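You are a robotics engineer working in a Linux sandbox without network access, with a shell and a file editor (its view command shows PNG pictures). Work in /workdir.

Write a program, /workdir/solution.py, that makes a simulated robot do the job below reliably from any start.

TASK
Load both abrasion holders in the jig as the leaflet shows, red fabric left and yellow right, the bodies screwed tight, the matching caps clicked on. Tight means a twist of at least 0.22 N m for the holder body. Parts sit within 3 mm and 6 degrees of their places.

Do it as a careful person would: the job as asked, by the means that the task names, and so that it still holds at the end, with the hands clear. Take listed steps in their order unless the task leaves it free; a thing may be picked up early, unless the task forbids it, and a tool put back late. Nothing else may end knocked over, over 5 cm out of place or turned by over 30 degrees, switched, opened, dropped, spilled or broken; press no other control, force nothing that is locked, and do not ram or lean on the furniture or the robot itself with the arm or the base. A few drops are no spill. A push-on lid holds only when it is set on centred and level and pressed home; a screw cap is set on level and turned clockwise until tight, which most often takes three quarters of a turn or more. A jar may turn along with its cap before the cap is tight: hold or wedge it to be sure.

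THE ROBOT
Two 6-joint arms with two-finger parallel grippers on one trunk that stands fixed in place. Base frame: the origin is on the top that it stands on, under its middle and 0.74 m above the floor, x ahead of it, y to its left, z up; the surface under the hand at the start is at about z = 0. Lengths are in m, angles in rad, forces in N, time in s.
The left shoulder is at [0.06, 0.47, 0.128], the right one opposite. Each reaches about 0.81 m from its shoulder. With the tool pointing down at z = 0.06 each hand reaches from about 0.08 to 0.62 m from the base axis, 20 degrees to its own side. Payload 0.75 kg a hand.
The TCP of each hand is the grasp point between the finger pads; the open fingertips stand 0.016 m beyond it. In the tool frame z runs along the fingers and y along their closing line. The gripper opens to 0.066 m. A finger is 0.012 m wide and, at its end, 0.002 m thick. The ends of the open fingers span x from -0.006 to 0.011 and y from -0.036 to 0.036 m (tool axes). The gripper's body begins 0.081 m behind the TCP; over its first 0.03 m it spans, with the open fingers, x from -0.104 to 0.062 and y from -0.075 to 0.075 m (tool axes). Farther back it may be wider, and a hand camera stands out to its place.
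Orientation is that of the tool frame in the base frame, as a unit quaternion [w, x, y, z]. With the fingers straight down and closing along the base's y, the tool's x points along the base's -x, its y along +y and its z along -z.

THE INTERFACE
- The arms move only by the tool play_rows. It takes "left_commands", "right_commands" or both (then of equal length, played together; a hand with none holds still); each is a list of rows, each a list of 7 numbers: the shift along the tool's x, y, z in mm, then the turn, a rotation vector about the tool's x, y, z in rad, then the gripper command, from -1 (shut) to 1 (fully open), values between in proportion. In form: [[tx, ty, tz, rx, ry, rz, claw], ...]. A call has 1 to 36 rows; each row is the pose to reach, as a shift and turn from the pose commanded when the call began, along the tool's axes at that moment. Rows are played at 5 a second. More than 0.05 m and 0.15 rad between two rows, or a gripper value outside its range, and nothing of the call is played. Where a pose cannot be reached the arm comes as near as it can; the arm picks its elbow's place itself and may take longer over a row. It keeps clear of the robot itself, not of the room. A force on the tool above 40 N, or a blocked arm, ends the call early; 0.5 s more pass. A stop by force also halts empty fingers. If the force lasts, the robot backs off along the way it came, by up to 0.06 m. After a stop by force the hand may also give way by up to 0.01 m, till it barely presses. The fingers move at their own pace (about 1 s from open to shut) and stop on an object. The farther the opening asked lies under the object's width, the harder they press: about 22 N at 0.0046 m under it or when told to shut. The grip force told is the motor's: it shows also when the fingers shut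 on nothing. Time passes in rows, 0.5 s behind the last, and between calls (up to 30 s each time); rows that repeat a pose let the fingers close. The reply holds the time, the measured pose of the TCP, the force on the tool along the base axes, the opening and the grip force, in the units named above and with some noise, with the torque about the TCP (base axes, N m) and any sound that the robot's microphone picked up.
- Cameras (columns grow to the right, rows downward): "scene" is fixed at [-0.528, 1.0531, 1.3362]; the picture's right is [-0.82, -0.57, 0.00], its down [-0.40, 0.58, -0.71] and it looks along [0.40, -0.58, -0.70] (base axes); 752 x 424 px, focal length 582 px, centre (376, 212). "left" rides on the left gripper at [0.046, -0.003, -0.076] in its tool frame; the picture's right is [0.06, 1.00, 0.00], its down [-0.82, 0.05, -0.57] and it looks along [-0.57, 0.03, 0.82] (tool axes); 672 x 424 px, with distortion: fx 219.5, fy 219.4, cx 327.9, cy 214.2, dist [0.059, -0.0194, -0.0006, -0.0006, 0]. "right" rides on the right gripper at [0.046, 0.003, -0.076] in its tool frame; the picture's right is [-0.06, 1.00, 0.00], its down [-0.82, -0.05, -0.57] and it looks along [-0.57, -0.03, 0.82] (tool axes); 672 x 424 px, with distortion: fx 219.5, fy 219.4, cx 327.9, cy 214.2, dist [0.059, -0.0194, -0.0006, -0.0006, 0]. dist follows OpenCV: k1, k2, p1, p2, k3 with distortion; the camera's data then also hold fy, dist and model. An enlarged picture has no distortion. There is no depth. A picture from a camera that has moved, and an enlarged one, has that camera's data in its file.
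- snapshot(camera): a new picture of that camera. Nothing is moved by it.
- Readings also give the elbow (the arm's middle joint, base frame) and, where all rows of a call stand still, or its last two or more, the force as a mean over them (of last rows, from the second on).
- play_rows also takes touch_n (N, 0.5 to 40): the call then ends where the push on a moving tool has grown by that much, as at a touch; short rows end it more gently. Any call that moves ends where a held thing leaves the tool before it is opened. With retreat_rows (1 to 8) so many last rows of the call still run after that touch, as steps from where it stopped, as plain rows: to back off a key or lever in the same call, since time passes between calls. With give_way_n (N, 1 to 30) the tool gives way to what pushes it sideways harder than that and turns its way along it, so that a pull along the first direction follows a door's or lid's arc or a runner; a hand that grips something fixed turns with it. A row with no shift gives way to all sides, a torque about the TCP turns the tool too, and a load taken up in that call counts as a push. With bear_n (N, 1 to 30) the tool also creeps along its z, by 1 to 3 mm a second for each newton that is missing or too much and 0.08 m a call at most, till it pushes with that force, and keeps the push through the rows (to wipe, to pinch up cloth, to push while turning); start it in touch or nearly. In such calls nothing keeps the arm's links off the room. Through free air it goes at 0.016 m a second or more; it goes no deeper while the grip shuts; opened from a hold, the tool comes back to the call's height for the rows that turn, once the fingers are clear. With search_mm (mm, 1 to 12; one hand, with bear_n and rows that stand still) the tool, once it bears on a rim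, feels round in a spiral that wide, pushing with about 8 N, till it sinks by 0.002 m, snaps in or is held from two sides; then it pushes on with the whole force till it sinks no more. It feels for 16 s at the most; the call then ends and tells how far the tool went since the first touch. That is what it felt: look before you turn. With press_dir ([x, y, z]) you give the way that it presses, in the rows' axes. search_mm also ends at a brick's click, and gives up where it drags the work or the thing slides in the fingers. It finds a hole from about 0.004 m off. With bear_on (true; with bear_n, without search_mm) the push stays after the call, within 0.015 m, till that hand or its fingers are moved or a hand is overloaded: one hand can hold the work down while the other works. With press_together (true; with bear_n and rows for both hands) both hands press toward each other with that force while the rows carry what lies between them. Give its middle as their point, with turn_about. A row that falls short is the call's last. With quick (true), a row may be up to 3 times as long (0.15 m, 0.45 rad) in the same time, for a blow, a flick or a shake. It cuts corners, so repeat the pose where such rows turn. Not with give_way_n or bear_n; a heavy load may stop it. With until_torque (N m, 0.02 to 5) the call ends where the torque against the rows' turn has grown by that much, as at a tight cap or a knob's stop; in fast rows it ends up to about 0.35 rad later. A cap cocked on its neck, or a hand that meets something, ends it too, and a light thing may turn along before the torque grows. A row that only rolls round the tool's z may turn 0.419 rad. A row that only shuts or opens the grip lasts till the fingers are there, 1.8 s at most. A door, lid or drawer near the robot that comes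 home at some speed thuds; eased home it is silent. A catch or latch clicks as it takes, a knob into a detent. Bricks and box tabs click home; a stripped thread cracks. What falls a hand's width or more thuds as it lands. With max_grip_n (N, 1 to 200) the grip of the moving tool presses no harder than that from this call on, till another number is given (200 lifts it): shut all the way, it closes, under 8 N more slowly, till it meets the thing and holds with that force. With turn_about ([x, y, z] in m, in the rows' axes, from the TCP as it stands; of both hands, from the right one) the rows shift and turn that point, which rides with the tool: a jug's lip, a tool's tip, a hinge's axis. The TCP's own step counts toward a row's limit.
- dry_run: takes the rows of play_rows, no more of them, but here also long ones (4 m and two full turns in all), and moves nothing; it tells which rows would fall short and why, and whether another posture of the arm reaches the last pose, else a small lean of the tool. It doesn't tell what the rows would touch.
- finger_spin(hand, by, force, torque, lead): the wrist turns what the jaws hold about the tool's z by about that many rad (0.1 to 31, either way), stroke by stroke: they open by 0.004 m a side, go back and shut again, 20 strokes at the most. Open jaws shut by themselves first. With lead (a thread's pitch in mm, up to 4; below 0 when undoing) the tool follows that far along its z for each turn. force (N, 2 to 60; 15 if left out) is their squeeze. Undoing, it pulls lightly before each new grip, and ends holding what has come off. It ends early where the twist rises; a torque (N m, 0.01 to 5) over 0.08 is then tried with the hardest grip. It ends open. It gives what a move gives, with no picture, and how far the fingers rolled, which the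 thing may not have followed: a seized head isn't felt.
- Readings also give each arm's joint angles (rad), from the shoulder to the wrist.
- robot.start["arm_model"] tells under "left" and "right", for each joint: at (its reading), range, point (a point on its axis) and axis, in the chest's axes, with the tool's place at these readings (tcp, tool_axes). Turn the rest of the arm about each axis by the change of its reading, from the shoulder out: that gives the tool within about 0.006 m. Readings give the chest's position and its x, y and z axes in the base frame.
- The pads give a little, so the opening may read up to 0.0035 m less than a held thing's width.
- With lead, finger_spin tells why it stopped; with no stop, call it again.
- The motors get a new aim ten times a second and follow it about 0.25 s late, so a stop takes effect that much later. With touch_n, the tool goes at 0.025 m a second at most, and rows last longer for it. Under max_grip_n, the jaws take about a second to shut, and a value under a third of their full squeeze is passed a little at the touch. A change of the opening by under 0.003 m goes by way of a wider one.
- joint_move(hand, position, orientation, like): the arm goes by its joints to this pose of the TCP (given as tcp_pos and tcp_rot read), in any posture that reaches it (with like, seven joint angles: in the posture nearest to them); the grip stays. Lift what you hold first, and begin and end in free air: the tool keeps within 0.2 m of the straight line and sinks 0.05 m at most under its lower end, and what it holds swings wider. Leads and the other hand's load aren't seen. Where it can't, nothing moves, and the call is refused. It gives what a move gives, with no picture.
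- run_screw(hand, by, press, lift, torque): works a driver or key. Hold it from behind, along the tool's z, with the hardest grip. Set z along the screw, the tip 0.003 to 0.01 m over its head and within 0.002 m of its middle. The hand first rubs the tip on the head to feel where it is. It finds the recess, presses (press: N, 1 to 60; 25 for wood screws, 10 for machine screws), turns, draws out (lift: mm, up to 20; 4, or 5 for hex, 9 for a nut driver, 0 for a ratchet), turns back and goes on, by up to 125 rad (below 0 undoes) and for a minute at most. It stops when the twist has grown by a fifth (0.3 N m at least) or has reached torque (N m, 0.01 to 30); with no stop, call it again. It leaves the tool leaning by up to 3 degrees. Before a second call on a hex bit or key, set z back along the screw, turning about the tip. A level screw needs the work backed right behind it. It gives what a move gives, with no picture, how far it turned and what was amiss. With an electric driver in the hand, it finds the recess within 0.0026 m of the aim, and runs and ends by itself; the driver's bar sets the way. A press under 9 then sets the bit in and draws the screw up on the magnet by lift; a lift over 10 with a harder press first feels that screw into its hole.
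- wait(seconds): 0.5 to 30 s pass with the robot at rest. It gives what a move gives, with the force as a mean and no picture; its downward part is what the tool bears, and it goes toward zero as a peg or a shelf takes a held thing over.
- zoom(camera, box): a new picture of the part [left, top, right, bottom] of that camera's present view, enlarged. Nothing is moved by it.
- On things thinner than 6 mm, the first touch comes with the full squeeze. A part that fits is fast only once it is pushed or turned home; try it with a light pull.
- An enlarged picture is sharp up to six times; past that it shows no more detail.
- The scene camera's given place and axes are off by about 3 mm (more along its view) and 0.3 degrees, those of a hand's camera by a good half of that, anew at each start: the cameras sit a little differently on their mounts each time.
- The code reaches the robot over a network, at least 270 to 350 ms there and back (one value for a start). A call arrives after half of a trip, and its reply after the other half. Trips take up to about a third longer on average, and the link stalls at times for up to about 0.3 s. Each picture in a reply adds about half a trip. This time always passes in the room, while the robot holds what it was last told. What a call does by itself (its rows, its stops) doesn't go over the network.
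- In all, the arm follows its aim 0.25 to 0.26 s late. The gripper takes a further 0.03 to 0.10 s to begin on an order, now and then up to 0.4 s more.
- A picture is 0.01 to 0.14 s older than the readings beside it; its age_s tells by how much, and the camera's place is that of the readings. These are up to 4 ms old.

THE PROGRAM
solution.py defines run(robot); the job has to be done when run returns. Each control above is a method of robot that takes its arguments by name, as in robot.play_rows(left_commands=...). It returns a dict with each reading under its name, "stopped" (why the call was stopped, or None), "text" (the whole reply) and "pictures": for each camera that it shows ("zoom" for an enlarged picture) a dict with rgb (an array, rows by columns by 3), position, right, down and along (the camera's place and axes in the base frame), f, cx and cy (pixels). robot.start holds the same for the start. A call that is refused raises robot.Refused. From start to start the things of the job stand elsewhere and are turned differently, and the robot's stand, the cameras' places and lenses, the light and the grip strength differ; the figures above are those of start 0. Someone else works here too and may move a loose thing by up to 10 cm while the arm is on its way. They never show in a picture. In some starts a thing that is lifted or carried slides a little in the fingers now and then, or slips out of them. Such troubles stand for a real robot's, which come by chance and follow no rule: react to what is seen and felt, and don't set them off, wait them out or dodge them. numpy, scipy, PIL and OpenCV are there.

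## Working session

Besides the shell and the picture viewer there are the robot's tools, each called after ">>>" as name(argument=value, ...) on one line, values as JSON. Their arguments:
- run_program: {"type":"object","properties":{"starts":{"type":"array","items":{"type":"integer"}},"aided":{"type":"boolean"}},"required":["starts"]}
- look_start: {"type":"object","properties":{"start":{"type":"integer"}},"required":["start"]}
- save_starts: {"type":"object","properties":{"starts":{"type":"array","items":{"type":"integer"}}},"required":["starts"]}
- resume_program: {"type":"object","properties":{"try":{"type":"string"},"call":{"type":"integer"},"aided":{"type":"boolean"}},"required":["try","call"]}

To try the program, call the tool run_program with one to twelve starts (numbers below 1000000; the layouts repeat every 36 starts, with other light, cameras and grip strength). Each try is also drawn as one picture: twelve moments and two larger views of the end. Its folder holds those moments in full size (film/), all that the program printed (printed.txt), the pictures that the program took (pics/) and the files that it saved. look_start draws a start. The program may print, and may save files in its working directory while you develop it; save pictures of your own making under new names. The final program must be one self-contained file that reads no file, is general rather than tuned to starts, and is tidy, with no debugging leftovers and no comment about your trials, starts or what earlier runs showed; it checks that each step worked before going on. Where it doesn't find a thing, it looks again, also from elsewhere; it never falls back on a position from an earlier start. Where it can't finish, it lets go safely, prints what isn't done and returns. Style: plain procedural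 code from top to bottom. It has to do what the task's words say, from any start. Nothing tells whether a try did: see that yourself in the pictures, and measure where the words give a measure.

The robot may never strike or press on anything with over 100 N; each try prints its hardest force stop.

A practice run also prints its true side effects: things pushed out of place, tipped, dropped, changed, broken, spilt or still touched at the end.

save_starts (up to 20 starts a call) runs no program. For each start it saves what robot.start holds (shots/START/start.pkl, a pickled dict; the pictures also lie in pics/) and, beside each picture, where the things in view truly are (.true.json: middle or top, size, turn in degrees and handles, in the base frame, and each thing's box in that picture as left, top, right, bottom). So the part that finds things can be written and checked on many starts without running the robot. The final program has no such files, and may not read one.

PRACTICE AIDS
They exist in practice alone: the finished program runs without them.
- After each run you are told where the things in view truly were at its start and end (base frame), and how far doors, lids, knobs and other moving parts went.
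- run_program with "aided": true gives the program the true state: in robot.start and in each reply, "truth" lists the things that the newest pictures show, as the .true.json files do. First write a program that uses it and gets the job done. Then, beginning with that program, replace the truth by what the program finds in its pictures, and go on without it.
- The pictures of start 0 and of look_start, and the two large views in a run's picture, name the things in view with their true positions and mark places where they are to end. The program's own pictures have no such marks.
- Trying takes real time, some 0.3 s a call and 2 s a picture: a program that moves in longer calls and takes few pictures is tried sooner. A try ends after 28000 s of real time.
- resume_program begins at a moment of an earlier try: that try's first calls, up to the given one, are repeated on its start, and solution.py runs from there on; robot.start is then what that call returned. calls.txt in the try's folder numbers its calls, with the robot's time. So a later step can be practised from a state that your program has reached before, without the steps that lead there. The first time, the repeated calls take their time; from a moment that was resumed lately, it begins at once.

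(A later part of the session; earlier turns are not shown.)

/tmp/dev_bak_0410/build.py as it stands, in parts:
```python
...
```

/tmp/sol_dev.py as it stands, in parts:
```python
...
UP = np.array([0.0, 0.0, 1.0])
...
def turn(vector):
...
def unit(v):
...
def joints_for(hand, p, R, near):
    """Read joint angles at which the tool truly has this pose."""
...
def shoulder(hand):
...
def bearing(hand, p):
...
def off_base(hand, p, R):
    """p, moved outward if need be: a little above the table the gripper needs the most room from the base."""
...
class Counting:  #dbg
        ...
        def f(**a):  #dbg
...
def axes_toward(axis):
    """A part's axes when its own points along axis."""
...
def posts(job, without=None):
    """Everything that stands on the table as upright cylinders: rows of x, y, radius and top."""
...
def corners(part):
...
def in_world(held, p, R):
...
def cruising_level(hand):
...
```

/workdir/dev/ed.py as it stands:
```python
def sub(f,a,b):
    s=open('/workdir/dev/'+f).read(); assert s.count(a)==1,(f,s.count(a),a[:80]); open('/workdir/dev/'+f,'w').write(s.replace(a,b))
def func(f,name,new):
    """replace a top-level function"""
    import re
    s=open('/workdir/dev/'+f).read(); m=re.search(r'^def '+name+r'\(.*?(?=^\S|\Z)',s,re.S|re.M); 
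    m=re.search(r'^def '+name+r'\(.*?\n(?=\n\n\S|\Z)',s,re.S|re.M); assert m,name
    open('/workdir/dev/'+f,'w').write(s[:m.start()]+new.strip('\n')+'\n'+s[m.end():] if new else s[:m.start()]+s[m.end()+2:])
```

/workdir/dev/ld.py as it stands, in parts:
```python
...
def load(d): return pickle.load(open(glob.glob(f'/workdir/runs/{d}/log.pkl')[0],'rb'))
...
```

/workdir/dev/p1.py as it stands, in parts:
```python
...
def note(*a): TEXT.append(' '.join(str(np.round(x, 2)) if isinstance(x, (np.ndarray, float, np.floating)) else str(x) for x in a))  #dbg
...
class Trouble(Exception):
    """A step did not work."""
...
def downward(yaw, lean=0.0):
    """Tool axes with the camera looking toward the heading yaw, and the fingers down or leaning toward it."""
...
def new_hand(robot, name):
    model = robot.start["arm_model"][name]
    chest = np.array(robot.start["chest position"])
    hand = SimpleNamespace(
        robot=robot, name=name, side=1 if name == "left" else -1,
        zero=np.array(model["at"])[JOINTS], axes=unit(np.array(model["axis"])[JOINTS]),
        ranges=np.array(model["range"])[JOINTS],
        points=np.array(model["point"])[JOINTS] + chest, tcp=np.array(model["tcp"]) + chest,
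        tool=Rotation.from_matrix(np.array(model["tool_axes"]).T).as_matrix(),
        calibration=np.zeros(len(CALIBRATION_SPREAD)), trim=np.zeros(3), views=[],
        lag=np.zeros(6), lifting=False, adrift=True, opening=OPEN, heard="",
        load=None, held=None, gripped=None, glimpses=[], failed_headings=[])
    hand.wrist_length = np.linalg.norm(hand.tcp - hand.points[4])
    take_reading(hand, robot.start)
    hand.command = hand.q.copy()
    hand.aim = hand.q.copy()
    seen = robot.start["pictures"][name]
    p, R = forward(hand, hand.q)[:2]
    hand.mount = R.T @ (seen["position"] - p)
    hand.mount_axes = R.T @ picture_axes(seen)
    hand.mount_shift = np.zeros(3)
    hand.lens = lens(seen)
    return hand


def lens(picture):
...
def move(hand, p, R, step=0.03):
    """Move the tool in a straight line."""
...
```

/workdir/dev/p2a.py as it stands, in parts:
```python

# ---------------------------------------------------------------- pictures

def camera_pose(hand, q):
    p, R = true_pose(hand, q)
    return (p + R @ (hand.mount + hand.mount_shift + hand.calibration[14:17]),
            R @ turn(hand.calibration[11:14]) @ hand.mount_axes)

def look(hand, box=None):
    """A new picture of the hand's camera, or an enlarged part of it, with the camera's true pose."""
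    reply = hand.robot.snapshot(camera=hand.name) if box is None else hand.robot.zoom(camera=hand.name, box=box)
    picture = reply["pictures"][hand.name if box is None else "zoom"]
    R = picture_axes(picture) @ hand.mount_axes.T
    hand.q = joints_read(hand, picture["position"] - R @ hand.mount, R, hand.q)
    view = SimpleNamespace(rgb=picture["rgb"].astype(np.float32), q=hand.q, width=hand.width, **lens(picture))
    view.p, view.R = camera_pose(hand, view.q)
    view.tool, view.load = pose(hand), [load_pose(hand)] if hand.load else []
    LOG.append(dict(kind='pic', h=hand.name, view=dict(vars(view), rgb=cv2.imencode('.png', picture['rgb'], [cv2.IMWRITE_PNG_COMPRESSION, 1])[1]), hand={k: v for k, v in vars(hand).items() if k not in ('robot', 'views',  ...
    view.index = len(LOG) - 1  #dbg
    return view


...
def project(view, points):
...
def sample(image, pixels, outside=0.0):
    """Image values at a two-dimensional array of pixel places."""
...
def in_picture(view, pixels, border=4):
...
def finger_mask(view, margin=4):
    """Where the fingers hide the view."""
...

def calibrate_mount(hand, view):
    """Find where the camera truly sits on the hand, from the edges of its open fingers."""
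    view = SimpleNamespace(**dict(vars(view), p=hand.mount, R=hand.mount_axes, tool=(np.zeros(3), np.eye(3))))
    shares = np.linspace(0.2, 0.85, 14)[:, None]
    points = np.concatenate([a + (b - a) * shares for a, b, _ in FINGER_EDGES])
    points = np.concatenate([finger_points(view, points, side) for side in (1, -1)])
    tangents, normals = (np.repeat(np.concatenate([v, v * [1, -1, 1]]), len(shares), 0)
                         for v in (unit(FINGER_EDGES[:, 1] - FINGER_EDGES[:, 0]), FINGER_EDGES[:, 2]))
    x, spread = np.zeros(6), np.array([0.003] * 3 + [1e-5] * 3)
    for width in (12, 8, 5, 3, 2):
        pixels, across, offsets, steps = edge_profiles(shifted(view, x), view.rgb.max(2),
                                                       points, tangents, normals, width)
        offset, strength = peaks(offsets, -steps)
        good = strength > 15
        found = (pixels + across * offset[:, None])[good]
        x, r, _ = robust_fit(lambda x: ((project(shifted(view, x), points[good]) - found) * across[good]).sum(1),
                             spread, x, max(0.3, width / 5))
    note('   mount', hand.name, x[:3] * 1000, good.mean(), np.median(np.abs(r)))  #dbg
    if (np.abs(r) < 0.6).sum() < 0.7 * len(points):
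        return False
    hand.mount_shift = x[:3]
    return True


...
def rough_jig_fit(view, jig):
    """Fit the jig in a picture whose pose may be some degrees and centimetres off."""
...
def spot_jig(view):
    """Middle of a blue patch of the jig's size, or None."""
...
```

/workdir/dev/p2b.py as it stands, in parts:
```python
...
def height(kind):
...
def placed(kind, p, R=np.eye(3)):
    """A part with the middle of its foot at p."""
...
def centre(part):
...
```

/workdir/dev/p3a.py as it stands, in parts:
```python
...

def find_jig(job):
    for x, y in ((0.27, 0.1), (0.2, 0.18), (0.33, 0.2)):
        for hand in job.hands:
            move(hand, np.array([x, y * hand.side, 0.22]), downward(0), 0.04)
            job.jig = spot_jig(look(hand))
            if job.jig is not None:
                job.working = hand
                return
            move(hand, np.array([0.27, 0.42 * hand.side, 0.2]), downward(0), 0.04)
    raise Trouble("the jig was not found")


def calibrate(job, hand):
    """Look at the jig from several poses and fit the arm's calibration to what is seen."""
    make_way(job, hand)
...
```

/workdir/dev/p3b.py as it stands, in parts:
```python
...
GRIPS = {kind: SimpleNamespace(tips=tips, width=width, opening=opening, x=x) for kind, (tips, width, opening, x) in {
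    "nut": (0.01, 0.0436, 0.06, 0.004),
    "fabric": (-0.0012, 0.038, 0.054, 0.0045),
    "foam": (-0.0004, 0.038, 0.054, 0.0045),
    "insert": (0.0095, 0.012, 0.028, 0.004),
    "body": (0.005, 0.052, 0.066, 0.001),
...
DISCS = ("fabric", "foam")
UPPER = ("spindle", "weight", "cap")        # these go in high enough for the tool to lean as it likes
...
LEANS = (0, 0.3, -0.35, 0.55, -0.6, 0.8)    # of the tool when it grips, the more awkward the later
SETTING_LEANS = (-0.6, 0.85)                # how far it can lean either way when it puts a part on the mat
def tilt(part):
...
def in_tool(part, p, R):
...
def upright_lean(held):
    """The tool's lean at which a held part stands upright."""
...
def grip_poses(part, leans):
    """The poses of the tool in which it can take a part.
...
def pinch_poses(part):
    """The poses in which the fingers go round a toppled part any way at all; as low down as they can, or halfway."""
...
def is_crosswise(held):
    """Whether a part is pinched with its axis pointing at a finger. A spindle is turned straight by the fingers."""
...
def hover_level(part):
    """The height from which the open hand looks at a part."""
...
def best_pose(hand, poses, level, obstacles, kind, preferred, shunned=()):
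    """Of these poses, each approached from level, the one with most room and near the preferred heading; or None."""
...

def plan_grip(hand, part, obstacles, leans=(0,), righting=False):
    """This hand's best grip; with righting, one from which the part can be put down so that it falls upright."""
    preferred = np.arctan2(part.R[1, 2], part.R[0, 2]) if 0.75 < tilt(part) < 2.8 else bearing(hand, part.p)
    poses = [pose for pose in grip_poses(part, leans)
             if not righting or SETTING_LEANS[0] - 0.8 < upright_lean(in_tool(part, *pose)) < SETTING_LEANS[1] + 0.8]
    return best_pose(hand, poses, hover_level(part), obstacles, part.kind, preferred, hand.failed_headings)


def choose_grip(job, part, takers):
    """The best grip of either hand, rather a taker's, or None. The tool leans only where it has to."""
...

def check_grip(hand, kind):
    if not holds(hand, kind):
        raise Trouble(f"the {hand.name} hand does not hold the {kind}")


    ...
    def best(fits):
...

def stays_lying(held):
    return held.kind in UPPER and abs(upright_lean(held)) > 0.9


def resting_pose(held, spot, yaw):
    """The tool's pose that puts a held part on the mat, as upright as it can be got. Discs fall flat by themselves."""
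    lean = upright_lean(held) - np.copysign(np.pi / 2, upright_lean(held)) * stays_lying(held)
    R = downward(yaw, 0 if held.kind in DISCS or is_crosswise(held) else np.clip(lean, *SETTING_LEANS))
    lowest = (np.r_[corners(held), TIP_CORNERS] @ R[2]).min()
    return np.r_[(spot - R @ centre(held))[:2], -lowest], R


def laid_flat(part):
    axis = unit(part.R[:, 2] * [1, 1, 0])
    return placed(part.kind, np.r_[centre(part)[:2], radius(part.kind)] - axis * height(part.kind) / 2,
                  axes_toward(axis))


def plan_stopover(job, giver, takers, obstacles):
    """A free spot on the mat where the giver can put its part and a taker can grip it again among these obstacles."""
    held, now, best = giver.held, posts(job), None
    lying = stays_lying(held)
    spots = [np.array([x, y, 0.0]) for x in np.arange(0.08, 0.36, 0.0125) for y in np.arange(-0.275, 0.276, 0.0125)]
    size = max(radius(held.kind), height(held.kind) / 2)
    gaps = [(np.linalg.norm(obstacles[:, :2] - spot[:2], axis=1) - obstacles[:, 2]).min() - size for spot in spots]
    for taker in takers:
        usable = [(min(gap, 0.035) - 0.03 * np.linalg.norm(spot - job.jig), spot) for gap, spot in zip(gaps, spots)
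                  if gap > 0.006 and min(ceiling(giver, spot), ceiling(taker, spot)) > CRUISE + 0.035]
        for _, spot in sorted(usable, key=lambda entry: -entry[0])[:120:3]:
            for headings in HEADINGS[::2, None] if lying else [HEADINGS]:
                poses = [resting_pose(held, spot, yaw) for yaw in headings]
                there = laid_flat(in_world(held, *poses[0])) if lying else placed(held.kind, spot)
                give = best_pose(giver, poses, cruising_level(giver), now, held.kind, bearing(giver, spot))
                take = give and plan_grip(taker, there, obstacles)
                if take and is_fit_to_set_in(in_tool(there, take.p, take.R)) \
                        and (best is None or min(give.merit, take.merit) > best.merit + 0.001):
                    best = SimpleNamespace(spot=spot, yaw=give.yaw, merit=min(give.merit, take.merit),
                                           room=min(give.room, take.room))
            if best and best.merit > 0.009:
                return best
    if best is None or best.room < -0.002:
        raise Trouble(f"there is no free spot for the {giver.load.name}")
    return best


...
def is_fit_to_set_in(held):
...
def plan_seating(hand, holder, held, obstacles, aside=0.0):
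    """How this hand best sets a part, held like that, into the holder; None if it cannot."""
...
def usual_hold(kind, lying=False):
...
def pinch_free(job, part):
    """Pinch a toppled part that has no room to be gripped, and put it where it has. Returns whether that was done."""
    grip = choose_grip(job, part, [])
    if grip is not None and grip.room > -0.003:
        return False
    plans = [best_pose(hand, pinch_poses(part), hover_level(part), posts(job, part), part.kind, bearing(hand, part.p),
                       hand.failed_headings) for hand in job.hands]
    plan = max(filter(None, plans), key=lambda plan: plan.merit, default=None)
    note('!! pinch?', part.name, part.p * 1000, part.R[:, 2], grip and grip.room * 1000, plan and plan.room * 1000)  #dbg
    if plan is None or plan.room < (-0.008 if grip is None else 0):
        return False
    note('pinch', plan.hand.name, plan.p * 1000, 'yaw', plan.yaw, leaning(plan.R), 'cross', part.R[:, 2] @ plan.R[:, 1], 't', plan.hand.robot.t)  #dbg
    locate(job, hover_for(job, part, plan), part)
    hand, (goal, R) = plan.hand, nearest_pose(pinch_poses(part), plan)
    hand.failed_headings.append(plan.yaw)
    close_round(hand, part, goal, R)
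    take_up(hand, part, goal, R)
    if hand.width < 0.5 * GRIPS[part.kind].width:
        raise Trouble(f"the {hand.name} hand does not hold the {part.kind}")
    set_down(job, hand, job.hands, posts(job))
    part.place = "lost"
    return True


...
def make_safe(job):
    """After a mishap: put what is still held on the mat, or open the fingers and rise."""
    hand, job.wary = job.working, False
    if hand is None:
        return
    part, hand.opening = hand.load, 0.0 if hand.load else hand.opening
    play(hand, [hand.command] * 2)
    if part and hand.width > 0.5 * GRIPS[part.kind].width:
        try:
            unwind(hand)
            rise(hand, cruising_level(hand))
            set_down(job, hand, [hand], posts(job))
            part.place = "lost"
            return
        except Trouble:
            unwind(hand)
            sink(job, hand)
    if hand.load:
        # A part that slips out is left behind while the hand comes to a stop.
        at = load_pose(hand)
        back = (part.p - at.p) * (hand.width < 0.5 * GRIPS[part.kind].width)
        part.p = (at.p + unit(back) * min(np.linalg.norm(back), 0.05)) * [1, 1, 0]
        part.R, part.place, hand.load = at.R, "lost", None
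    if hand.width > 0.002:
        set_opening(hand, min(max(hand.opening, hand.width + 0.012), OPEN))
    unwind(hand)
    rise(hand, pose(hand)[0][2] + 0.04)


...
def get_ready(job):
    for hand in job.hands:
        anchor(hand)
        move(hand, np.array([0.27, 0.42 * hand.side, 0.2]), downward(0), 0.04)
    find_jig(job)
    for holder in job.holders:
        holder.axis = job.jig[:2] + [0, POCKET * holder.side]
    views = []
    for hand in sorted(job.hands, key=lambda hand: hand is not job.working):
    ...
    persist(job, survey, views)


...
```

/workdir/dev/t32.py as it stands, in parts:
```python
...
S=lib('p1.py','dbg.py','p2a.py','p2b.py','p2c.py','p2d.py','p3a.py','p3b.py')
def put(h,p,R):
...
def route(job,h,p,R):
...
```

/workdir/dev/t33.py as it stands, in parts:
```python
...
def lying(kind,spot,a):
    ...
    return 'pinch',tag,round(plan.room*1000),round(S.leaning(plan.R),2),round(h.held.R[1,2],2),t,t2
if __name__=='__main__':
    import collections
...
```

```bash
cd /workdir/dev; cat > /tmp/e.py <<'E'
from ed import *
sub('p2a.py','''    view = SimpleNamespace(rgb=picture["rgb"].astype(np.float32), q=hand.q, width=hand.width, **lens(picture))
''','''    rgb = np.minimum(picture["rgb"] * hand.gains, 255 * hand.gains.min()).astype(np.float32)
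    view = SimpleNamespace(rgb=rgb, q=hand.q, width=hand.width, **lens(picture))
''')
sub('p2a.py','''def calibrate_mount(hand, view):
''','''def balance_colours(hand):
    """Look at the mat, and from now on take any strong colour cast out of this camera's pictures."""
    view = look(hand)
    pixels = project(view, np.array([[x, y, 0] for x in np.arange(0.1, 0.4, 0.01) for y in np.arange(-0.5, 0.5, 0.01)]))
    free = in_picture(view, pixels) & (sample(finger_mask(view), pixels[None])[0] < 0.1)
    mat = np.median(sample(view.rgb, pixels[free][None])[0], 0)
    gains = MAT_GREEN * mat[1] / mat
    hand.gains = gains / np.clip(gains, 0.95, 1.05)
    note('   mat', hand.name, mat, hand.gains)  #dbg


def calibrate_mount(hand, view):
''')
sub('p2a.py','''# ---------------------------------------------------------------- pictures

''','''# ---------------------------------------------------------------- pictures

MAT_GREEN = np.array([0.8, 1.0, 0.9])       # red, green and blue of the mat in a picture without a colour cast


''')
sub('p1.py','''trim=np.zeros(3), views=[],
''','''trim=np.zeros(3), views=[], gains=np.ones(3),
''')
sub('p3b.py','''        move(hand, np.array([0.27, 0.42 * hand.side, 0.2]), downward(0), 0.04)
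    find_jig(job)
''','''        move(hand, np.array([0.27, 0.42 * hand.side, 0.2]), downward(0), 0.04)
        balance_colours(hand)
    find_jig(job)
''')
func('p3a.py','find_jig','''
def find_jig(job):
    """Look for a blue patch of the jig's size, from one place after another, until its edges fit as well."""
    for x, y in ((0.27, 0.1), (0.2, 0.18), (0.2, 0.07), (0.33, 0.2), (0.27, 0.2)):
        for hand in job.hands:
            move(hand, np.array([x, y * hand.side, 0.22]), downward(0), 0.04)
            view = look(hand)
            job.jig = spot_jig(view)
            if job.jig is not None and rough_jig_fit(view, job.jig):
                job.working = hand
                return
            move(hand, np.array([0.27, 0.42 * hand.side, 0.2]), downward(0), 0.04)
    raise Trouble("the jig was not found")
''')
sub('p3b.py','''def check_grip(hand, kind):
''','''def is_empty(hand):
    """Whether the part that the fingers had shut on is gone."""
    return hand.width < (0.003 if is_crosswise(hand.held) else 0.5 * GRIPS[hand.held.kind].width)


def check_grip(hand, kind):
''')
sub('p3b.py','''    if hand.width < 0.5 * GRIPS[part.kind].width:
        raise Trouble(f"the {hand.name} hand does not hold the {part.kind}")
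''','''    if is_empty(hand):
        raise Trouble(f"the {hand.name} hand does not hold the {part.kind}")
''')
sub('p3b.py','''    if part and hand.width > 0.5 * GRIPS[part.kind].width:
''','''    if part and not is_empty(hand):
''')
sub('p3b.py','''(hand.width < 0.5 * GRIPS[part.kind].width)
''','''is_empty(hand)
''')
E
PYTHONPATH=.:$PYTHONPATH python /tmp/e.py; sed -n 1,30p p2a.py | cut -c1-200; cd ../runs; grep -n "!!\|^pick\|^pinch\|^set down\|gripped\|checkpoint" 041_start401/notes.txt | cut -c1-170 | tail -42; echo; grep -n "!!\|^pick\|^pinch\|^set down\|gripped\|checkpoint" 041_start402/notes.txt | cut -c1-170 | head -14
```

```text
# ---------------------------------------------------------------- pictures

MAT_GREEN = np.array([0.8, 1.0, 0.9])       # red, green and blue of the mat in a picture without a colour cast


def camera_pose(hand, q):
    p, R = true_pose(hand, q)
    return (p + R @ (hand.mount + hand.mount_shift + hand.calibration[14:17]),
            R @ turn(hand.calibration[11:14]) @ hand.mount_axes)


def look(hand, box=None):
    """A new picture of the hand's camera, or an enlarged part of it, with the camera's true pose."""
    reply = hand.robot.snapshot(camera=hand.name) if box is None else hand.robot.zoom(camera=hand.name, box=box)
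    picture = reply["pictures"][hand.name if box is None else "zoom"]
    R = picture_axes(picture) @ hand.mount_axes.T
    hand.q = joints_read(hand, picture["position"] - R @ hand.mount, R, hand.q)
    rgb = np.minimum(picture["rgb"] * hand.gains, 255 * hand.gains.min()).astype(np.float32)
    view = SimpleNamespace(rgb=rgb, q=hand.q, width=hand.width, **lens(picture))
    view.p, view.R = camera_pose(hand, view.q)
    view.tool, view.load = pose(hand), [load_pose(hand)] if hand.load else []
    LOG.append(dict(kind='pic', h=hand.name, view=dict(vars(view), rgb=cv2.imencode('.png', picture['rgb'], [cv2.IMWRITE_PNG_COMPRESSION, 1])[1]), hand={k: v for k, v in vars(hand).items() if k not in
    view.index = len(LOG) - 1  #dbg
    return view


def look_closely(hand, middle, size):
    """An enlarged picture of a ball of this radius round middle."""
214:   gripped body 51.0 23.6 [ 0.12 -0.47 -1.66]
215:set down right body [117.5 -37.5   0. ] yaw 0.0 room 13.23 t 588.5
235:pick left body [118.35 -19.82  32.89] yaw -1.66 -0.0 room 5.01 t 642.4
243:   gripped body 50.8 22.9 [-0.39  1.86 -2.53]
244:set down left body [130.   12.5   0. ] yaw -1.75 room 12.93 t 674.2
268:pick right body [156.27  -6.84  30.8 ] yaw 1.03 -0.0 room 4.32 t 749.1
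276:   gripped body 51.1 22.8 [ 0.36 -1.74 -0.98]
277:set down right body [ 180.  -162.5    0. ] yaw 1.22 room 17.52 t 775.4
305:pick right body [ 179.83 -160.47   30.24] yaw 1.24 -0.0 room 37.43 t 840.8
313:   gripped body 51.2 23.2 [ 1.52  1.02 -0.  ]
314:set down right body [ 180.  -162.5    0. ] yaw 1.22 room 16.51 t 867.7
338:pick right body [ 180.13 -164.9    26.78] yaw 1.17 -0.0 room 43.33 t 928.8
343:!! trouble the body is not where it was
361:pick right body [ 178.14 -165.32   29.59] yaw 1.25 -0.0 room 42.23 t 994.6
369:   gripped body 51.4 23.0 [ 0.34  0.6  -0.21]
370:set down right body [ 180.  -162.5    0. ] yaw 1.22 room 17.11 t 1024.0
397:pick right body [ 182.81 -162.41   30.  ] yaw 1.08 -0.0 room 40.96 t 1091.0
405:   gripped body 50.7 23.1 [-0.17 -1.77 -0.42]
406:set down right body [ 180.  -162.5    0. ] yaw 1.22 room 17.93 t 1119.4
430:pick right body [ 179.63 -162.29   30.53] yaw 1.25 -0.0 room 38.95 t 1184.6
438:   gripped body 51.0 22.4 [1.21 0.08 1.53]
440:!! trouble the right arm was stopped (stopped in row 6 (right hand): the held thing left the tool; the commanded pose is now the measured one)
461:pick right body [ 187.75 -152.11   29.45] yaw 1.27 -0.0 room 29.68 t 1261.3
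469:   gripped body 51.1 23.1 [-1.01 -0.17 -1.01]
470:set down right body [ 180.  -162.5    0. ] yaw 1.22 room 17.22 t 1289.7
497:pick right body [ 180.26 -161.26   30.31] yaw 1.24 -0.0 room 37.85 t 1355.8
505:   gripped body 51.1 22.8 [-0.19 -0.54 -0.79]
506:set down right body [ 180.  -162.5    0. ] yaw 1.22 room 16.99 t 1384.4
531:pick right body [ 179.95 -163.85   29.09] yaw 1.25 -0.0 room 40.31 t 1452.5
539:   gripped body 50.8 21.8 [ 0.62 -2.13 -0.98]
540:set down right body [ 180.  -162.5    0. ] yaw 1.22 room 17.91 t 1481.6
561:pick right body [ 210.69 -197.41   30.69] yaw 0.2 0.8 room 29.73 t 1543.1
569:   gripped body 51.0 22.4 [ 0.74 -0.25 -0.66]
570:set down right body [ 180.  -162.5    0. ] yaw 1.22 room 15.31 t 1571.4
572:!! trouble the right arm was stopped (stopped in row 8 (right hand): the held thing left the tool; the commanded pose is now the measured one)
581:pick right body [ 160.39 -182.7    30.69] yaw -0.63 -0.6 room 24.15 t 1619.7
590:   gripped body 51.2 23.0 [-0.16 -0.75 -1.59]
591:set down right body [ 180.  -162.5    0. ] yaw 0.52 room 22.56 t 1653.8
618:pick right body [ 171.37 -171.36    0.  ] yaw 1.22 -0.0 room 33.0 t 1719.4
626:   gripped body 51.1 22.6 [ 0.33 -0.12 -1.24]
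627:!! GOT -0.0
628:set down right body [ 180.  -162.5    0. ] yaw 1.22 room 28.52 t 1746.6

31:pick left body [296.43 317.53   0.41] yaw 0.35 -0.6 room 13.85 t 76.2
34:!! harness the body is not where it was
35:== checkpoint 49 recover t 98.3
36:pick left body [296.43 317.53   0.41] yaw -0.7 -0.0 room 27.45 t 98.3
39:!! trouble the body is not where it was
45:pick left body [281.26 263.23   0.21] yaw -0.7 -0.0 room 20.62 t 145.5
51:   gripped body 51.2 32.4 [-0.3   0.03 -0.61]
52:!! GOT 0.0
53:set down left body [142.5 150.    0. ] yaw -1.4 room 19.82 t 172.7
60:pick right red cap [224.14 -63.28   0.27] yaw 3.49 -0.6 room 15.31 t 190.8
68:   gripped red cap 16.6 32.4 [ 0.05 -1.16 -1.53]
86:   gripped red cap 20.2 32.7 [-0.15 -0.23 -0.26]
89:   gripped red cap 20.0 33.7 [-0.55 -0.35  0.81]
90:!! W cap 0.85 20 tilt 1.54
```

```bash
cd /workdir/dev; cat > /tmp/e.py <<'E'
from ed import *
func('p3b.py','plan_grip','''
def falls_upright(held):
    """Whether a held part can be put down so nearly upright that it stands up by itself."""
    return SETTING_LEANS[0] - 0.8 < upright_lean(held) < SETTING_LEANS[1] + 0.8


def plan_grip(hand, part, obstacles, leans=(0,), righting=False):
    """This hand's best grip; with righting, one from which the part can be put down so that it falls upright."""
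    preferred = np.arctan2(part.R[1, 2], part.R[0, 2]) if 0.75 < tilt(part) < 2.8 else bearing(hand, part.p)
    poses = [pose for pose in grip_poses(part, leans) if not righting or falls_upright(in_tool(part, *pose))]
    return best_pose(hand, poses, hover_level(part), obstacles, part.kind, preferred, hand.failed_headings)
''')
func('p3b.py','stays_lying','''
def stays_lying(held):
    if held.kind in DISCS:
        return False
    return is_crosswise(held) or (abs(upright_lean(held)) > 0.9 if held.kind in UPPER else not falls_upright(held))


def lying_tilt(kind):
    """The tilt of a part on its side. A body rests on its rim and its neck."""
    return 2.1 if kind == "body" else np.pi / 2
''')
sub('p3b.py','''np.copysign(np.pi / 2, upright_lean(held))''','''np.copysign(lying_tilt(held.kind), upright_lean(held))''')
func('p3b.py','laid_flat','''
def laid_down(part):
    axis = unit(part.R[:, 2] * [1, 1, 0]) * np.sin(lying_tilt(part.kind)) + UP * np.cos(lying_tilt(part.kind))
    laid = placed(part.kind, centre(part) - axis * height(part.kind) / 2, axes_toward(axis))
    laid.p[2] -= corners(laid)[:, 2].min()
    return laid
''')
sub('p3b.py','''    lying = stays_lying(held)
''','''    lying = stays_lying(held)
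    righting = lying and held.kind not in UPPER
''')
sub('p3b.py','laid_flat(in_world','laid_down(in_world')
sub('p3b.py','''                take = give and plan_grip(taker, there, obstacles)
                if take and is_fit_to_set_in(in_tool(there, take.p, take.R)) \\
''','''                take = give and plan_grip(taker, there, obstacles, LEANS if righting else LEANS[:1], righting)
                if take and (righting or is_fit_to_set_in(in_tool(there, take.p, take.R))) \\
''')
sub('p3b.py','''            if best and best.merit > 0.009:
''','''            if best and best.merit > (0.007 if righting else 0.009):
''')
E
PYTHONPATH=.:$PYTHONPATH python /tmp/e.py; grep -n -A4 "^def placed" p2b.py; cat > t37.py <<'E'
"""toppled body / lying cap anywhere: sequence of grips until it can be set in"""
from t33 import *
import time
def one(f):
    rng=np.random.default_rng(zlib.crc32(f.encode())+int(sys.argv[1]))
    try: job=pickle.load(open(f,'rb'))
    except Exception as e: return None
    for h in job.hands: h.failed_headings=[]
    holder=min(job.holders,key=lambda h:len(h.parts)); name=holder.names[len(holder.parts)]; kind=name.split()[-1]
    c=[p for p in job.parts if p.name==name and p.place in('mat','rack')]
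    if not c or kind not in sys.argv[2:]: return None
    part=max(c,key=lambda p:p.p[1]*holder.side); obs=S.posts(job,part); src=part.p.copy()
    for _ in range(200):
        s=rng.uniform(0,1)*(rng.random()<.7); spot=src*(1-s)+np.r_[holder.axis,0]*s+np.r_[rng.normal(0,.025,2),0]
        if rng.random()<.2:
            h=job.hands[rng.integers(2)]; b=-h.side*rng.uniform(-.3,1.7); spot=np.r_[S.shoulder(h)+rng.uniform(.125,.19)*np.array([np.cos(b),np.sin(b)]),0]
        new=lying(kind,spot,rng.uniform(0,6.3)); 
        if kind=='body': new=S.laid_down(new)
        pts=np.r_[S.corners(new),[S.centre(new)]]
        if (np.linalg.norm(obs[:,None,:2]-pts[:,:2],axis=2)-obs[:,2:3]).min()>0: break
    else: return None
    part.p,part.R,part.place=new.p,new.R,'loose'; tag=(kind,(spot[:2]*1000).round().tolist()); seq=''; worst=0
    for h in job.hands: h.load=None; h.trim=np.zeros(3); h.opening=S.OPEN; put(h,np.array([0.27,0.42*h.side,0.17]),S.downward(-0.3*h.side))
    try:
      for rep in range(6):
        hold=S.usual_hold(kind,kind in S.UPPER and S.tilt(part)>1)
        takers=[h for h in job.hands if S.plan_seating(h,holder,hold,S.posts(job,part))]
        plan=S.choose_grip(job,part,takers); how='g'
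        if not(plan and plan.room>-0.003):
            plans=[S.best_pose(h,S.pinch_poses(part),S.hover_level(part),S.posts(job,part),kind,S.bearing(h,part.p)) for h in job.hands]
            pin=max(filter(None,plans),key=lambda p:p.merit,default=None)
            if pin and pin.room>=(-0.008 if plan is None else 0): plan,how,takers=pin,'p',job.hands
        if plan is None: return 'FAIL',tag,seq,'no grip'
        h=plan.hand; h.opening=S.GRIPS[kind].opening; seq+=how
        route(job,h,S.off_base(h,np.r_[plan.p[:2],S.hover_level(part)],plan.R),plan.R)
        h.aim=S.joints_for(h,S.off_base(h,plan.p+S.UP*0.025,plan.R),plan.R,h.aim)
        held=S.in_tool(part,plan.p,plan.R)
        if not S.is_crosswise(held):
            axis,straight=held.R[:,2],S.unit(held.R[:,2]*[1,0,1]); held.p=(held.p+(axis-straight)*((S.UP*S.TIP-held.p)@axis))*[1,0,1]
            held.R=S.turn(S.unit(np.cross(axis,straight))*np.arccos(min(axis@straight,1)))@held.R
        h.held=held; h.load=part; part.place='hand'
        if how=='g' and S.plan_seating(h,holder,h.held,S.posts(job)): return seq,tag,worst
        t0=time.time(); st=S.plan_stopover(job,h,takers,S.posts(job)); worst=max(worst,time.time()-t0); p,R=S.resting_pose(h.held,st.spot,st.yaw)
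        route(job,h,np.r_[p[:2],S.cruising_level(h)],R)
        new=S.laid_down(S.in_world(held,p,R)) if S.stays_lying(held) else S.placed(kind,st.spot)
        h.load=None; part.p,part.R,part.place=new.p,new.R,'loose'
        route(job,h,np.array([0.27,0.42*h.side,0.17]),S.downward(-0.3*h.side))
    except S.Trouble as e: return 'FAIL',tag,seq,str(e)
    return 'FAIL',tag,seq,'loops'
if __name__=='__main__':
    import collections
    with mp.Pool(2) as P: res=[r for r in P.map(one,fs,chunksize=4) if r]
    print(collections.Counter((r[1][0],r[0]) for r in res), 'slowest stopover', max(r[2] for r in res if r[0]!='FAIL'))
    for r in res:
        if r[0]=='FAIL': print(r[1:])
E
for s in 1 2; do time OMP_NUM_THREADS=1 python t37.py $s body cap spindle; done
```

```text
29:def placed(kind, p, R=np.eye(3)):
30-    """A part with the middle of its foot at p."""
31-    return SimpleNamespace(kind=kind, p=np.array(p, float), R=R)
32-
33-
Counter({('body', 'gg'): 29, ('spindle', 'gg'): 28, ('cap', 'gg'): 27, ('spindle', 'g'): 14, ('body', 'ggg'): 13, ('cap', 'pg'): 8, ('cap', 'g'): 5, ('cap', 'pgg'): 4, ('body', 'pgg'): 3, ('spindle', 'pgg'): 2}) slowest stopover 25.956233978271484
Still running in the background as job /tmp/bash_jobs.1000/ad4111b5e2df (pid 6013).
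real	5m10.628s
user	9m44.084s
sys	0m0.286s
```

```bash
kill -- -$(cat /tmp/bash_jobs.1000/ad4111b5e2df/pid); cat /tmp/bash_jobs.1000/ad4111b5e2df/stdout | tail -3; cd /workdir/dev; python build.py final; python undefined.py ../solution.py | grep -v "unused local"; awk 'length>120' ../solution.py; grep -n -i "dbg\|pickle\|open(" ../solution.py | head; cp ../solution.py final_042.py
```

```text
32-
33-
Counter({('body', 'gg'): 29, ('spindle', 'gg'): 28, ('cap', 'gg'): 27, ('spindle', 'g'): 14, ('body', 'ggg'): 13, ('cap', 'pg'): 8, ('cap', 'g'): 5, ('cap', 'pgg'): 4, ('body', 'pgg'): 3, ('spindle', 'pgg'): 2}) slowest stopover 25.956233978271484
2538 lines
undefined part in top
unused ['run']
```

>>> run_program(starts=[400,305,310,311,312,313,314,315])

```text
start 400: the program ran to its end; ended at 1096 s after 511 calls; force stops 0; side effects: none; picture: runs/043_start400/film.png
truly, at the start (base frame, m): ring nut middle [0.112, 0.093, 0.007], turned -80.0 degrees; red fabric disc middle [0.364, -0.141, 0.02], turned 89.0 degrees; foam disc middle [0.366, 0.121, 0.021], turned 90.0 degrees; steel insert middle [0.248, 0.16, 0.009], turned -87.0 degrees; spindle middle [0.362, -0.014, 0.051], turned 90.0 degrees; loading weight middle [0.251, 0.279, 0.012], turned -78.0 degrees; ring nut middle [0.284, -0.217, 0.007], turned -110.0 degrees; yellow fabric disc middle [0.362, 0.055, 0.02], turned 90.0 degrees; foam disc middle [0.362, -0.205, 0.021], turned 90.0 degrees; steel insert middle [0.196, -0.426, 0.009], turned 167.0 degrees; spindle middle [0.362, -0.066, 0.051], turned 90.0 degrees; loading weight middle [0.428, -0.311, 0.012], turned -8.0 degrees; holder body middle [0.158, 0.274, 0.021], turned 64.0 degrees; red marker cap middle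 [0.137, -0.143, 0.008], turned -99.0 degrees; holder body middle [0.372, -0.506, 0.021], turned -1.0 degrees; yellow marker cap middle [0.126, -0.017, 0.008], turned 174.0 degrees
truly, at the end (base frame, m): ring nut middle [0.262, 0.01, 0.015], turned -92.0 degrees; spindle middle [0.262, 0.01, 0.084], turned -19.0 degrees; loading weight middle [0.263, 0.01, 0.104], turned -78.0 degrees; ring nut middle [0.262, -0.09, 0.015], turned -92.0 degrees; spindle middle [0.262, -0.09, 0.084], turned 88.0 degrees; loading weight middle [0.263, -0.09, 0.104], turned 22.0 degrees; holder body middle [0.262, 0.01, 0.037], turned 57.0 degrees; red marker cap middle [0.262, 0.01, 0.128], turned 130.0 degrees; holder body middle [0.262, -0.09, 0.037], turned 42.0 degrees; yellow marker cap middle [0.262, -0.09, 0.128], turned 144.0 degrees; sieve cover middle [0.202, 0.745, 0.014], turned -90.0 degrees

start 305: the program ran to its end; ended at 1321 s after 614 calls; force stops 0; side effects: none; picture: runs/043_start305/film.png
truly, at the start (base frame, m): ring nut middle [0.272, 0.125, 0.007], turned 9.0 degrees; red fabric disc middle [0.365, -0.122, 0.018], turned 94.0 degrees; foam disc middle [0.362, 0.125, 0.021], turned 90.0 degrees; steel insert middle [0.474, 0.295, 0.009], turned -96.0 degrees; spindle middle [0.362, -0.014, 0.051], turned 90.0 degrees; loading weight middle [0.173, 0.176, 0.012], turned -155.0 degrees; ring nut middle [0.063, -0.214, 0.007], turned 49.0 degrees; yellow fabric disc middle [0.359, 0.063, 0.02], turned 88.0 degrees; foam disc middle [0.366, -0.206, 0.021], turned 88.0 degrees; steel insert middle [0.431, -0.064, 0.009], turned 7.0 degrees; spindle middle [0.362, -0.066, 0.051], turned 90.0 degrees; loading weight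 middle [0.395, -0.299, 0.012], turned 151.0 degrees; holder body middle [0.199, 0.427, 0.021], turned -25.0 degrees; red marker cap middle [0.221, -0.283, 0.008], turned -33.0 degrees; holder body middle [0.202, -0.47, 0.021], turned 160.0 degrees; yellow marker cap middle [0.158, 0.081, 0.008], turned -168.0 degrees
truly, at the end (base frame, m): ring nut middle [0.262, 0.01, 0.015], turned 28.0 degrees; loading weight middle [0.262, 0.011, 0.104], turned -135.0 degrees; ring nut middle [0.262, -0.09, 0.015], turned 28.0 degrees; spindle middle [0.262, -0.09, 0.084], turned 89.0 degrees; loading weight middle [0.263, -0.09, 0.104], turned -175.0 degrees; holder body middle [0.262, 0.01, 0.037], turned -76.0 degrees; red marker cap middle [0.262, 0.01, 0.128], turned -132.0 degrees; holder body middle [0.262, -0.09, 0.037], turned -167.0 degrees; yellow marker cap middle [0.263, -0.09, 0.128], turned 162.0 degrees; sieve cover middle [0.202, 0.745, 0.014], turned -90.0 degrees
Trying again: the right hand does not hold the insert
Trying again: the weight is not where it was

start 310: the program ran to its end; ended at 1269 s after 603 calls; force stops 0; side effects: none; picture: runs/043_start310/film.png
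truly, at the start (base frame, m): ring nut middle [0.303, -0.216, 0.007], turned -94.0 degrees; red fabric disc middle [0.36, -0.134, 0.02], turned 84.0 degrees; foam disc middle [0.362, 0.122, 0.021], turned 88.0 degrees; steel insert middle [0.354, 0.407, 0.009], turned -170.0 degrees; spindle middle [0.362, -0.014, 0.051], turned 90.0 degrees; loading weight middle [0.265, 0.371, 0.012], turned 179.0 degrees; ring nut middle [0.178, -0.27, 0.007], turned -70.0 degrees; yellow fabric disc middle [0.362, 0.041, 0.018], turned 98.0 degrees; foam disc middle [0.362, -0.205, 0.021], turned 90.0 degrees; steel insert middle [0.173, -0.053, 0.009], turned -35.0 degrees; spindle middle [0.362, -0.066, 0.051], turned 90.0 degrees; loading weight middle [0.388, -0.296, 0.012], turned 86.0 degrees; holder body middle [0.249, 0.248, 0.021], turned 23.0 degrees; red marker cap middle [0.436, -0.158, 0.008], turned 67.0 degrees; holder body middle [0.058, -0.289, 0.021], turned -149.0 degrees; yellow marker cap middle [0.117, 0.127, 0.008], turned 179.0 degrees
truly, at the end (base frame, m): ring nut middle [0.262, 0.01, 0.015], turned 148.0 degrees; spindle middle [0.262, 0.01, 0.084], turned -20.0 degrees; loading weight middle [0.263, 0.01, 0.104], turned 148.0 degrees; ring nut middle [0.262, -0.09, 0.015], turned -92.0 degrees; spindle middle [0.262, -0.09, 0.084], turned 88.0 degrees; loading weight middle [0.262, -0.09, 0.104], turned 106.0 degrees; holder body middle [0.262, 0.01, 0.037], turned 6.0 degrees; red marker cap middle [0.262, 0.01, 0.128], turned -73.0 degrees; holder body middle [0.262, -0.09, 0.037], turned 153.0 degrees; yellow marker cap middle [0.262, -0.09, 0.128], turned 129.0 degrees; sieve cover middle [0.202, 0.745, 0.014], turned -90.0 degrees
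Trying again: the body is not where it was

start 311: the program ran to its end; ended at 1313 s after 604 calls; force stops 0; side effects: none; picture: runs/043_start311/film.png
truly, at the start (base frame, m): ring nut middle [0.202, 0.426, 0.007], turned 74.0 degrees; red fabric disc middle [0.364, -0.131, 0.02], turned 87.0 degrees; foam disc middle [0.362, 0.125, 0.021], turned 90.0 degrees; steel insert middle [0.385, 0.288, 0.009], turned 9.0 degrees; spindle middle [0.362, -0.014, 0.051], turned 90.0 degrees; loading weight middle [0.27, 0.183, 0.012], turned -138.0 degrees; ring nut middle [0.054, -0.324, 0.007], turned 177.0 degrees; yellow fabric disc middle [0.363, 0.044, 0.02], turned 93.0 degrees; foam disc middle [0.355, -0.192, 0.018], turned 82.0 degrees; steel insert middle [0.097, -0.234, 0.009], turned -175.0 degrees; spindle middle [0.362, -0.066, 0.051], turned 90.0 degrees; loading weight middle [0.225, -0.247, 0.012], turned 76.0 degrees; holder body middle [0.1, -0.012, 0.021], turned 7.0 degrees; red marker cap middle [0.322, -0.304, 0.008], turned -106.0 degrees; holder body middle [0.37, -0.475, 0.021], turned 112.0 degrees; yellow marker cap middle [0.18, 0.356, 0.008], turned -104.0 degrees
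truly, at the end (base frame, m): ring nut middle [0.262, 0.01, 0.015], turned 28.0 degrees; loading weight middle [0.262, 0.01, 0.104], turned -138.0 degrees; ring nut middle [0.262, -0.09, 0.015], turned 148.0 degrees; spindle middle [0.262, -0.09, 0.084], turned 88.0 degrees; loading weight middle [0.263, -0.09, 0.104], turned 76.0 degrees; holder body middle [0.262, 0.01, 0.037], turned -50.0 degrees; red marker cap middle [0.262, 0.01, 0.128], turned 174.0 degrees; holder body middle [0.262, -0.09, 0.037], turned 141.0 degrees; yellow marker cap middle [0.263, -0.09, 0.128], turned 86.0 degrees; sieve cover middle [0.202, 0.745, 0.014], turned -90.0 degrees; leaflet middle [0.549, -0.074, 0.133], turned -80.0 degrees

start 312: the program ran to its end; ended at 1577 s after 680 calls; force stops 0; side effects: none; picture: runs/043_start312/film.png
truly, at the start (base frame, m): ring nut middle [0.279, 0.149, 0.007], turned -95.0 degrees; red fabric disc middle [0.363, -0.149, 0.018], turned 96.0 degrees; foam disc middle [0.366, 0.117, 0.021], turned 89.0 degrees; steel insert middle [0.165, 0.17, 0.009], turned 33.0 degrees; spindle middle [0.362, -0.014, 0.051], turned 90.0 degrees; loading weight middle [0.126, -0.003, 0.012], turned 173.0 degrees; ring nut middle [0.273, -0.224, 0.007], turned -31.0 degrees; yellow fabric disc middle [0.362, 0.055, 0.02], turned 90.0 degrees; foam disc middle [0.364, -0.207, 0.021], turned 90.0 degrees; steel insert middle [0.457, -0.378, 0.009], turned 173.0 degrees; spindle middle [0.362, -0.066, 0.051], turned 90.0 degrees; loading weight middle [0.132, -0.24, 0.012], turned -12.0 degrees; holder body middle [0.347, 0.272, 0.021], turned 81.0 degrees; red marker cap middle [0.197, -0.385, 0.008], turned 160.0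 degrees; holder body middle [0.447, -0.279, 0.021], turned -167.0 degrees; yellow marker cap middle [0.285, 0.076, 0.008], turned -40.0 degrees
truly, at the end (base frame, m): ring nut middle [0.263, 0.01, 0.015], turned -150.0 degrees; spindle middle [0.263, 0.01, 0.084], turned 125.0 degrees; loading weight middle [0.263, 0.01, 0.104], turned -147.0 degrees; ring nut middle [0.262, -0.09, 0.015], turned 28.0 degrees; spindle middle [0.262, -0.09, 0.084], turned 89.0 degrees; loading weight middle [0.262, -0.09, 0.104], turned -31.0 degrees; holder body middle [0.263, 0.01, 0.037], turned 44.0 degrees; red marker cap middle [0.263, 0.01, 0.128], turned 80.0 degrees; holder body middle [0.262, -0.09, 0.037], turned -15.0 degrees; yellow marker cap middle [0.262, -0.09, 0.128], turned -61.0 degrees
Trying again: the right arm was stopped (stopped in row 6 (right hand): the held thing left the tool; the commanded pose is now the measured one)
Trying again: the spindle does not sit in the fingers as it should

start 313: the program ran to its end; ended at 1322 s after 590 calls; force stops 0; side effects: none; picture: runs/043_start313/film.png
truly, at the start (base frame, m): ring nut middle [0.181, -0.127, 0.007], turned 21.0 degrees; red fabric disc middle [0.362, -0.12, 0.017], turned 88.0 degrees; foam disc middle [0.362, 0.125, 0.021], turned 90.0 degrees; steel insert middle [0.239, 0.221, 0.009], turned -137.0 degrees; spindle middle [0.362, -0.014, 0.051], turned 90.0 degrees; loading weight middle [0.039, 0.192, 0.012], turned -85.0 degrees; ring nut middle [0.23, 0.123, 0.007], turned 117.0 degrees; yellow fabric disc middle [0.362, 0.055, 0.02], turned 90.0 degrees; foam disc middle [0.363, -0.2, 0.021], turned 91.0 degrees; steel insert middle [0.247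, -0.304, 0.009], turned 33.0 degrees; spindle middle [0.362, -0.066, 0.051], turned 90.0 degrees; loading weight middle [0.451, -0.344, 0.012], turned -18.0 degrees; holder body middle [0.273, 0.384, 0.021], turned 2.0 degrees; red marker cap middle [0.217, -0.231, 0.008], turned 63.0 degrees; holder body middle [0.323, -0.361, 0.021], turned 174.0 degrees; yellow marker cap middle [0.11, 0.193, 0.008], turned -99.0 degrees
truly, at the end (base frame, m): ring nut middle [0.262, -0.09, 0.015], turned 88.0 degrees; spindle middle [0.262, 0.01, 0.084], turned -40.0 degrees; loading weight middle [0.263, 0.009, 0.104], turned -45.0 degrees; ring nut middle [0.262, 0.01, 0.015], turned 88.0 degrees; spindle middle [0.262, -0.09, 0.084], turned 60.0 degrees; loading weight middle [0.263, -0.09, 0.104], turned 11.0 degrees; holder body middle [0.262, 0.01, 0.037], turned -46.0 degrees; red marker cap middle [0.262, 0.01, 0.128], turned -57.0 degrees; holder body middle [0.262, -0.09, 0.037], turned -160.0 degrees; yellow marker cap middle [0.262, -0.09, 0.128], turned -149.0 degrees; sieve cover middle [0.202, 0.745, 0.014], turned -90.0 degrees
Trying again: the body is not where it was

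start 314: the program ran to its end; ended at 1237 s after 584 calls; force stops 0; side effects: none; picture: runs/043_start314/film.png
truly, at the start (base frame, m): ring nut middle [0.159, -0.07, 0.007], turned 6.0 degrees; red fabric disc middle [0.363, -0.051, 0.017], turned 85.0 degrees; foam disc middle [0.364, 0.209, 0.017], turned 89.0 degrees; steel insert middle [0.133, 0.107, 0.009], turned 163.0 degrees; spindle middle [0.362, 0.086, 0.051], turned 90.0 degrees; loading weight middle [0.274, 0.412, 0.012], turned 51.0 degrees; ring nut middle [0.189, -0.186, 0.007], turned 98.0 degrees; yellow fabric disc middle [0.358, 0.146, 0.02], turned 88.0 degrees; foam disc middle [0.362, -0.105, 0.021], turned 90.0 degrees; steel insert middle [0.334, -0.249, 0.009], turned -14.0 degrees; spindle middle [0.362, 0.034, 0.051], turned 90.0 degrees; loading weight middle [0.34, -0.367, 0.012], turned -180.0 degrees; holder body middle [0.017, 0.292, 0.021], turned -2.0 degrees; red marker cap middle [0.266, -0.135, 0.008], turned 78.0 degrees; holder body middle [0.091, -0.2, 0.021], turned 131.0 degrees; yellow marker cap middle [0.325, 0.089, 0.008], turned -20.0 degrees
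truly, at the end (base frame, m): ring nut middle [0.262, 0.11, 0.015], turned -32.0 degrees; loading weight middle [0.262, 0.11, 0.104], turned 11.0 degrees; ring nut middle [0.262, 0.01, 0.015], turned 148.0 degrees; spindle middle [0.262, 0.01, 0.084], turned -168.0 degrees; loading weight middle [0.262, 0.01, 0.104], turned -150.0 degrees; holder body middle [0.262, 0.11, 0.037], turned 32.0 degrees; red marker cap middle [0.262, 0.11, 0.128], turned 167.0 degrees; holder body middle [0.262, 0.01, 0.037], turned 81.0 degrees; yellow marker cap middle [0.262, 0.01, 0.128], turned 80.0 degrees

start 315: the program ran to its end; ended at 2126 s after 832 calls; force stops 0; side effects: none; picture: runs/043_start315/film.png
truly, at the start (base frame, m): ring nut middle [0.143, 0.173, 0.007], turned 86.0 degrees; red fabric disc middle [0.362, -0.135, 0.02], turned 90.0 degrees; foam disc middle [0.362, 0.125, 0.021], turned 90.0 degrees; steel insert middle [0.269, 0.317, 0.009], turned 85.0 degrees; spindle middle [0.362, -0.014, 0.051], turned 90.0 degrees; loading weight middle [0.051, 0.269, 0.012], turned -123.0 degrees; ring nut middle [0.423, -0.102, 0.007], turned -77.0 degrees; yellow fabric disc middle [0.362, 0.062, 0.02], turned 91.0 degrees; foam disc middle [0.362, -0.202, 0.021], turned 91.0 degrees; steel insert middle [0.405, -0.304, 0.009], turned -102.0 degrees; spindle middle [0.362, -0.066, 0.051], turned 90.0 degrees; loading weight middle [0.294, -0.362, 0.012], turned -79.0 degrees; holder body middle [0.15, 0.045, 0.021], turned 3.0 degrees; red marker cap middle [0.164, -0.258, 0.008], turned 34.0 degrees; holder body middle [0.332, -0.477, 0.021], turned 70.0 degrees; yellow marker cap middle [0.168, 0.242, 0.008], turned -19.0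 degrees
truly, at the end (base frame, m): ring nut middle [0.262, 0.01, 0.015], turned 28.0 degrees; spindle middle [0.262, 0.01, 0.084], turned -17.0 degrees; loading weight middle [0.263, 0.01, 0.104], turned -72.0 degrees; ring nut middle [0.262, -0.09, 0.015], turned -151.0 degrees; spindle middle [0.262, -0.09, 0.084], turned 49.0 degrees; loading weight middle [0.263, -0.09, 0.104], turned -49.0 degrees; holder body middle [0.262, 0.01, 0.037], turned -144.0 degrees; red marker cap middle [0.262, 0.01, 0.128], turned -76.0 degrees; holder body middle [0.262, -0.09, 0.037], turned 103.0 degrees; yellow marker cap middle [0.262, -0.09, 0.128], turned -75.0 degrees; sieve cover middle [0.202, 0.745, 0.014], turned -90.0 degrees
Trying again: the left arm was stopped (stopped in row 12 (left hand): the held thing left the tool; the commanded pose is now the measured one)
Trying again: the spindle does not sit as it should
Trying again: the fingers do not get round the spindle
Trying again: a pose is beyond a joint's range
Trying again: a pose is beyond a joint's range
```

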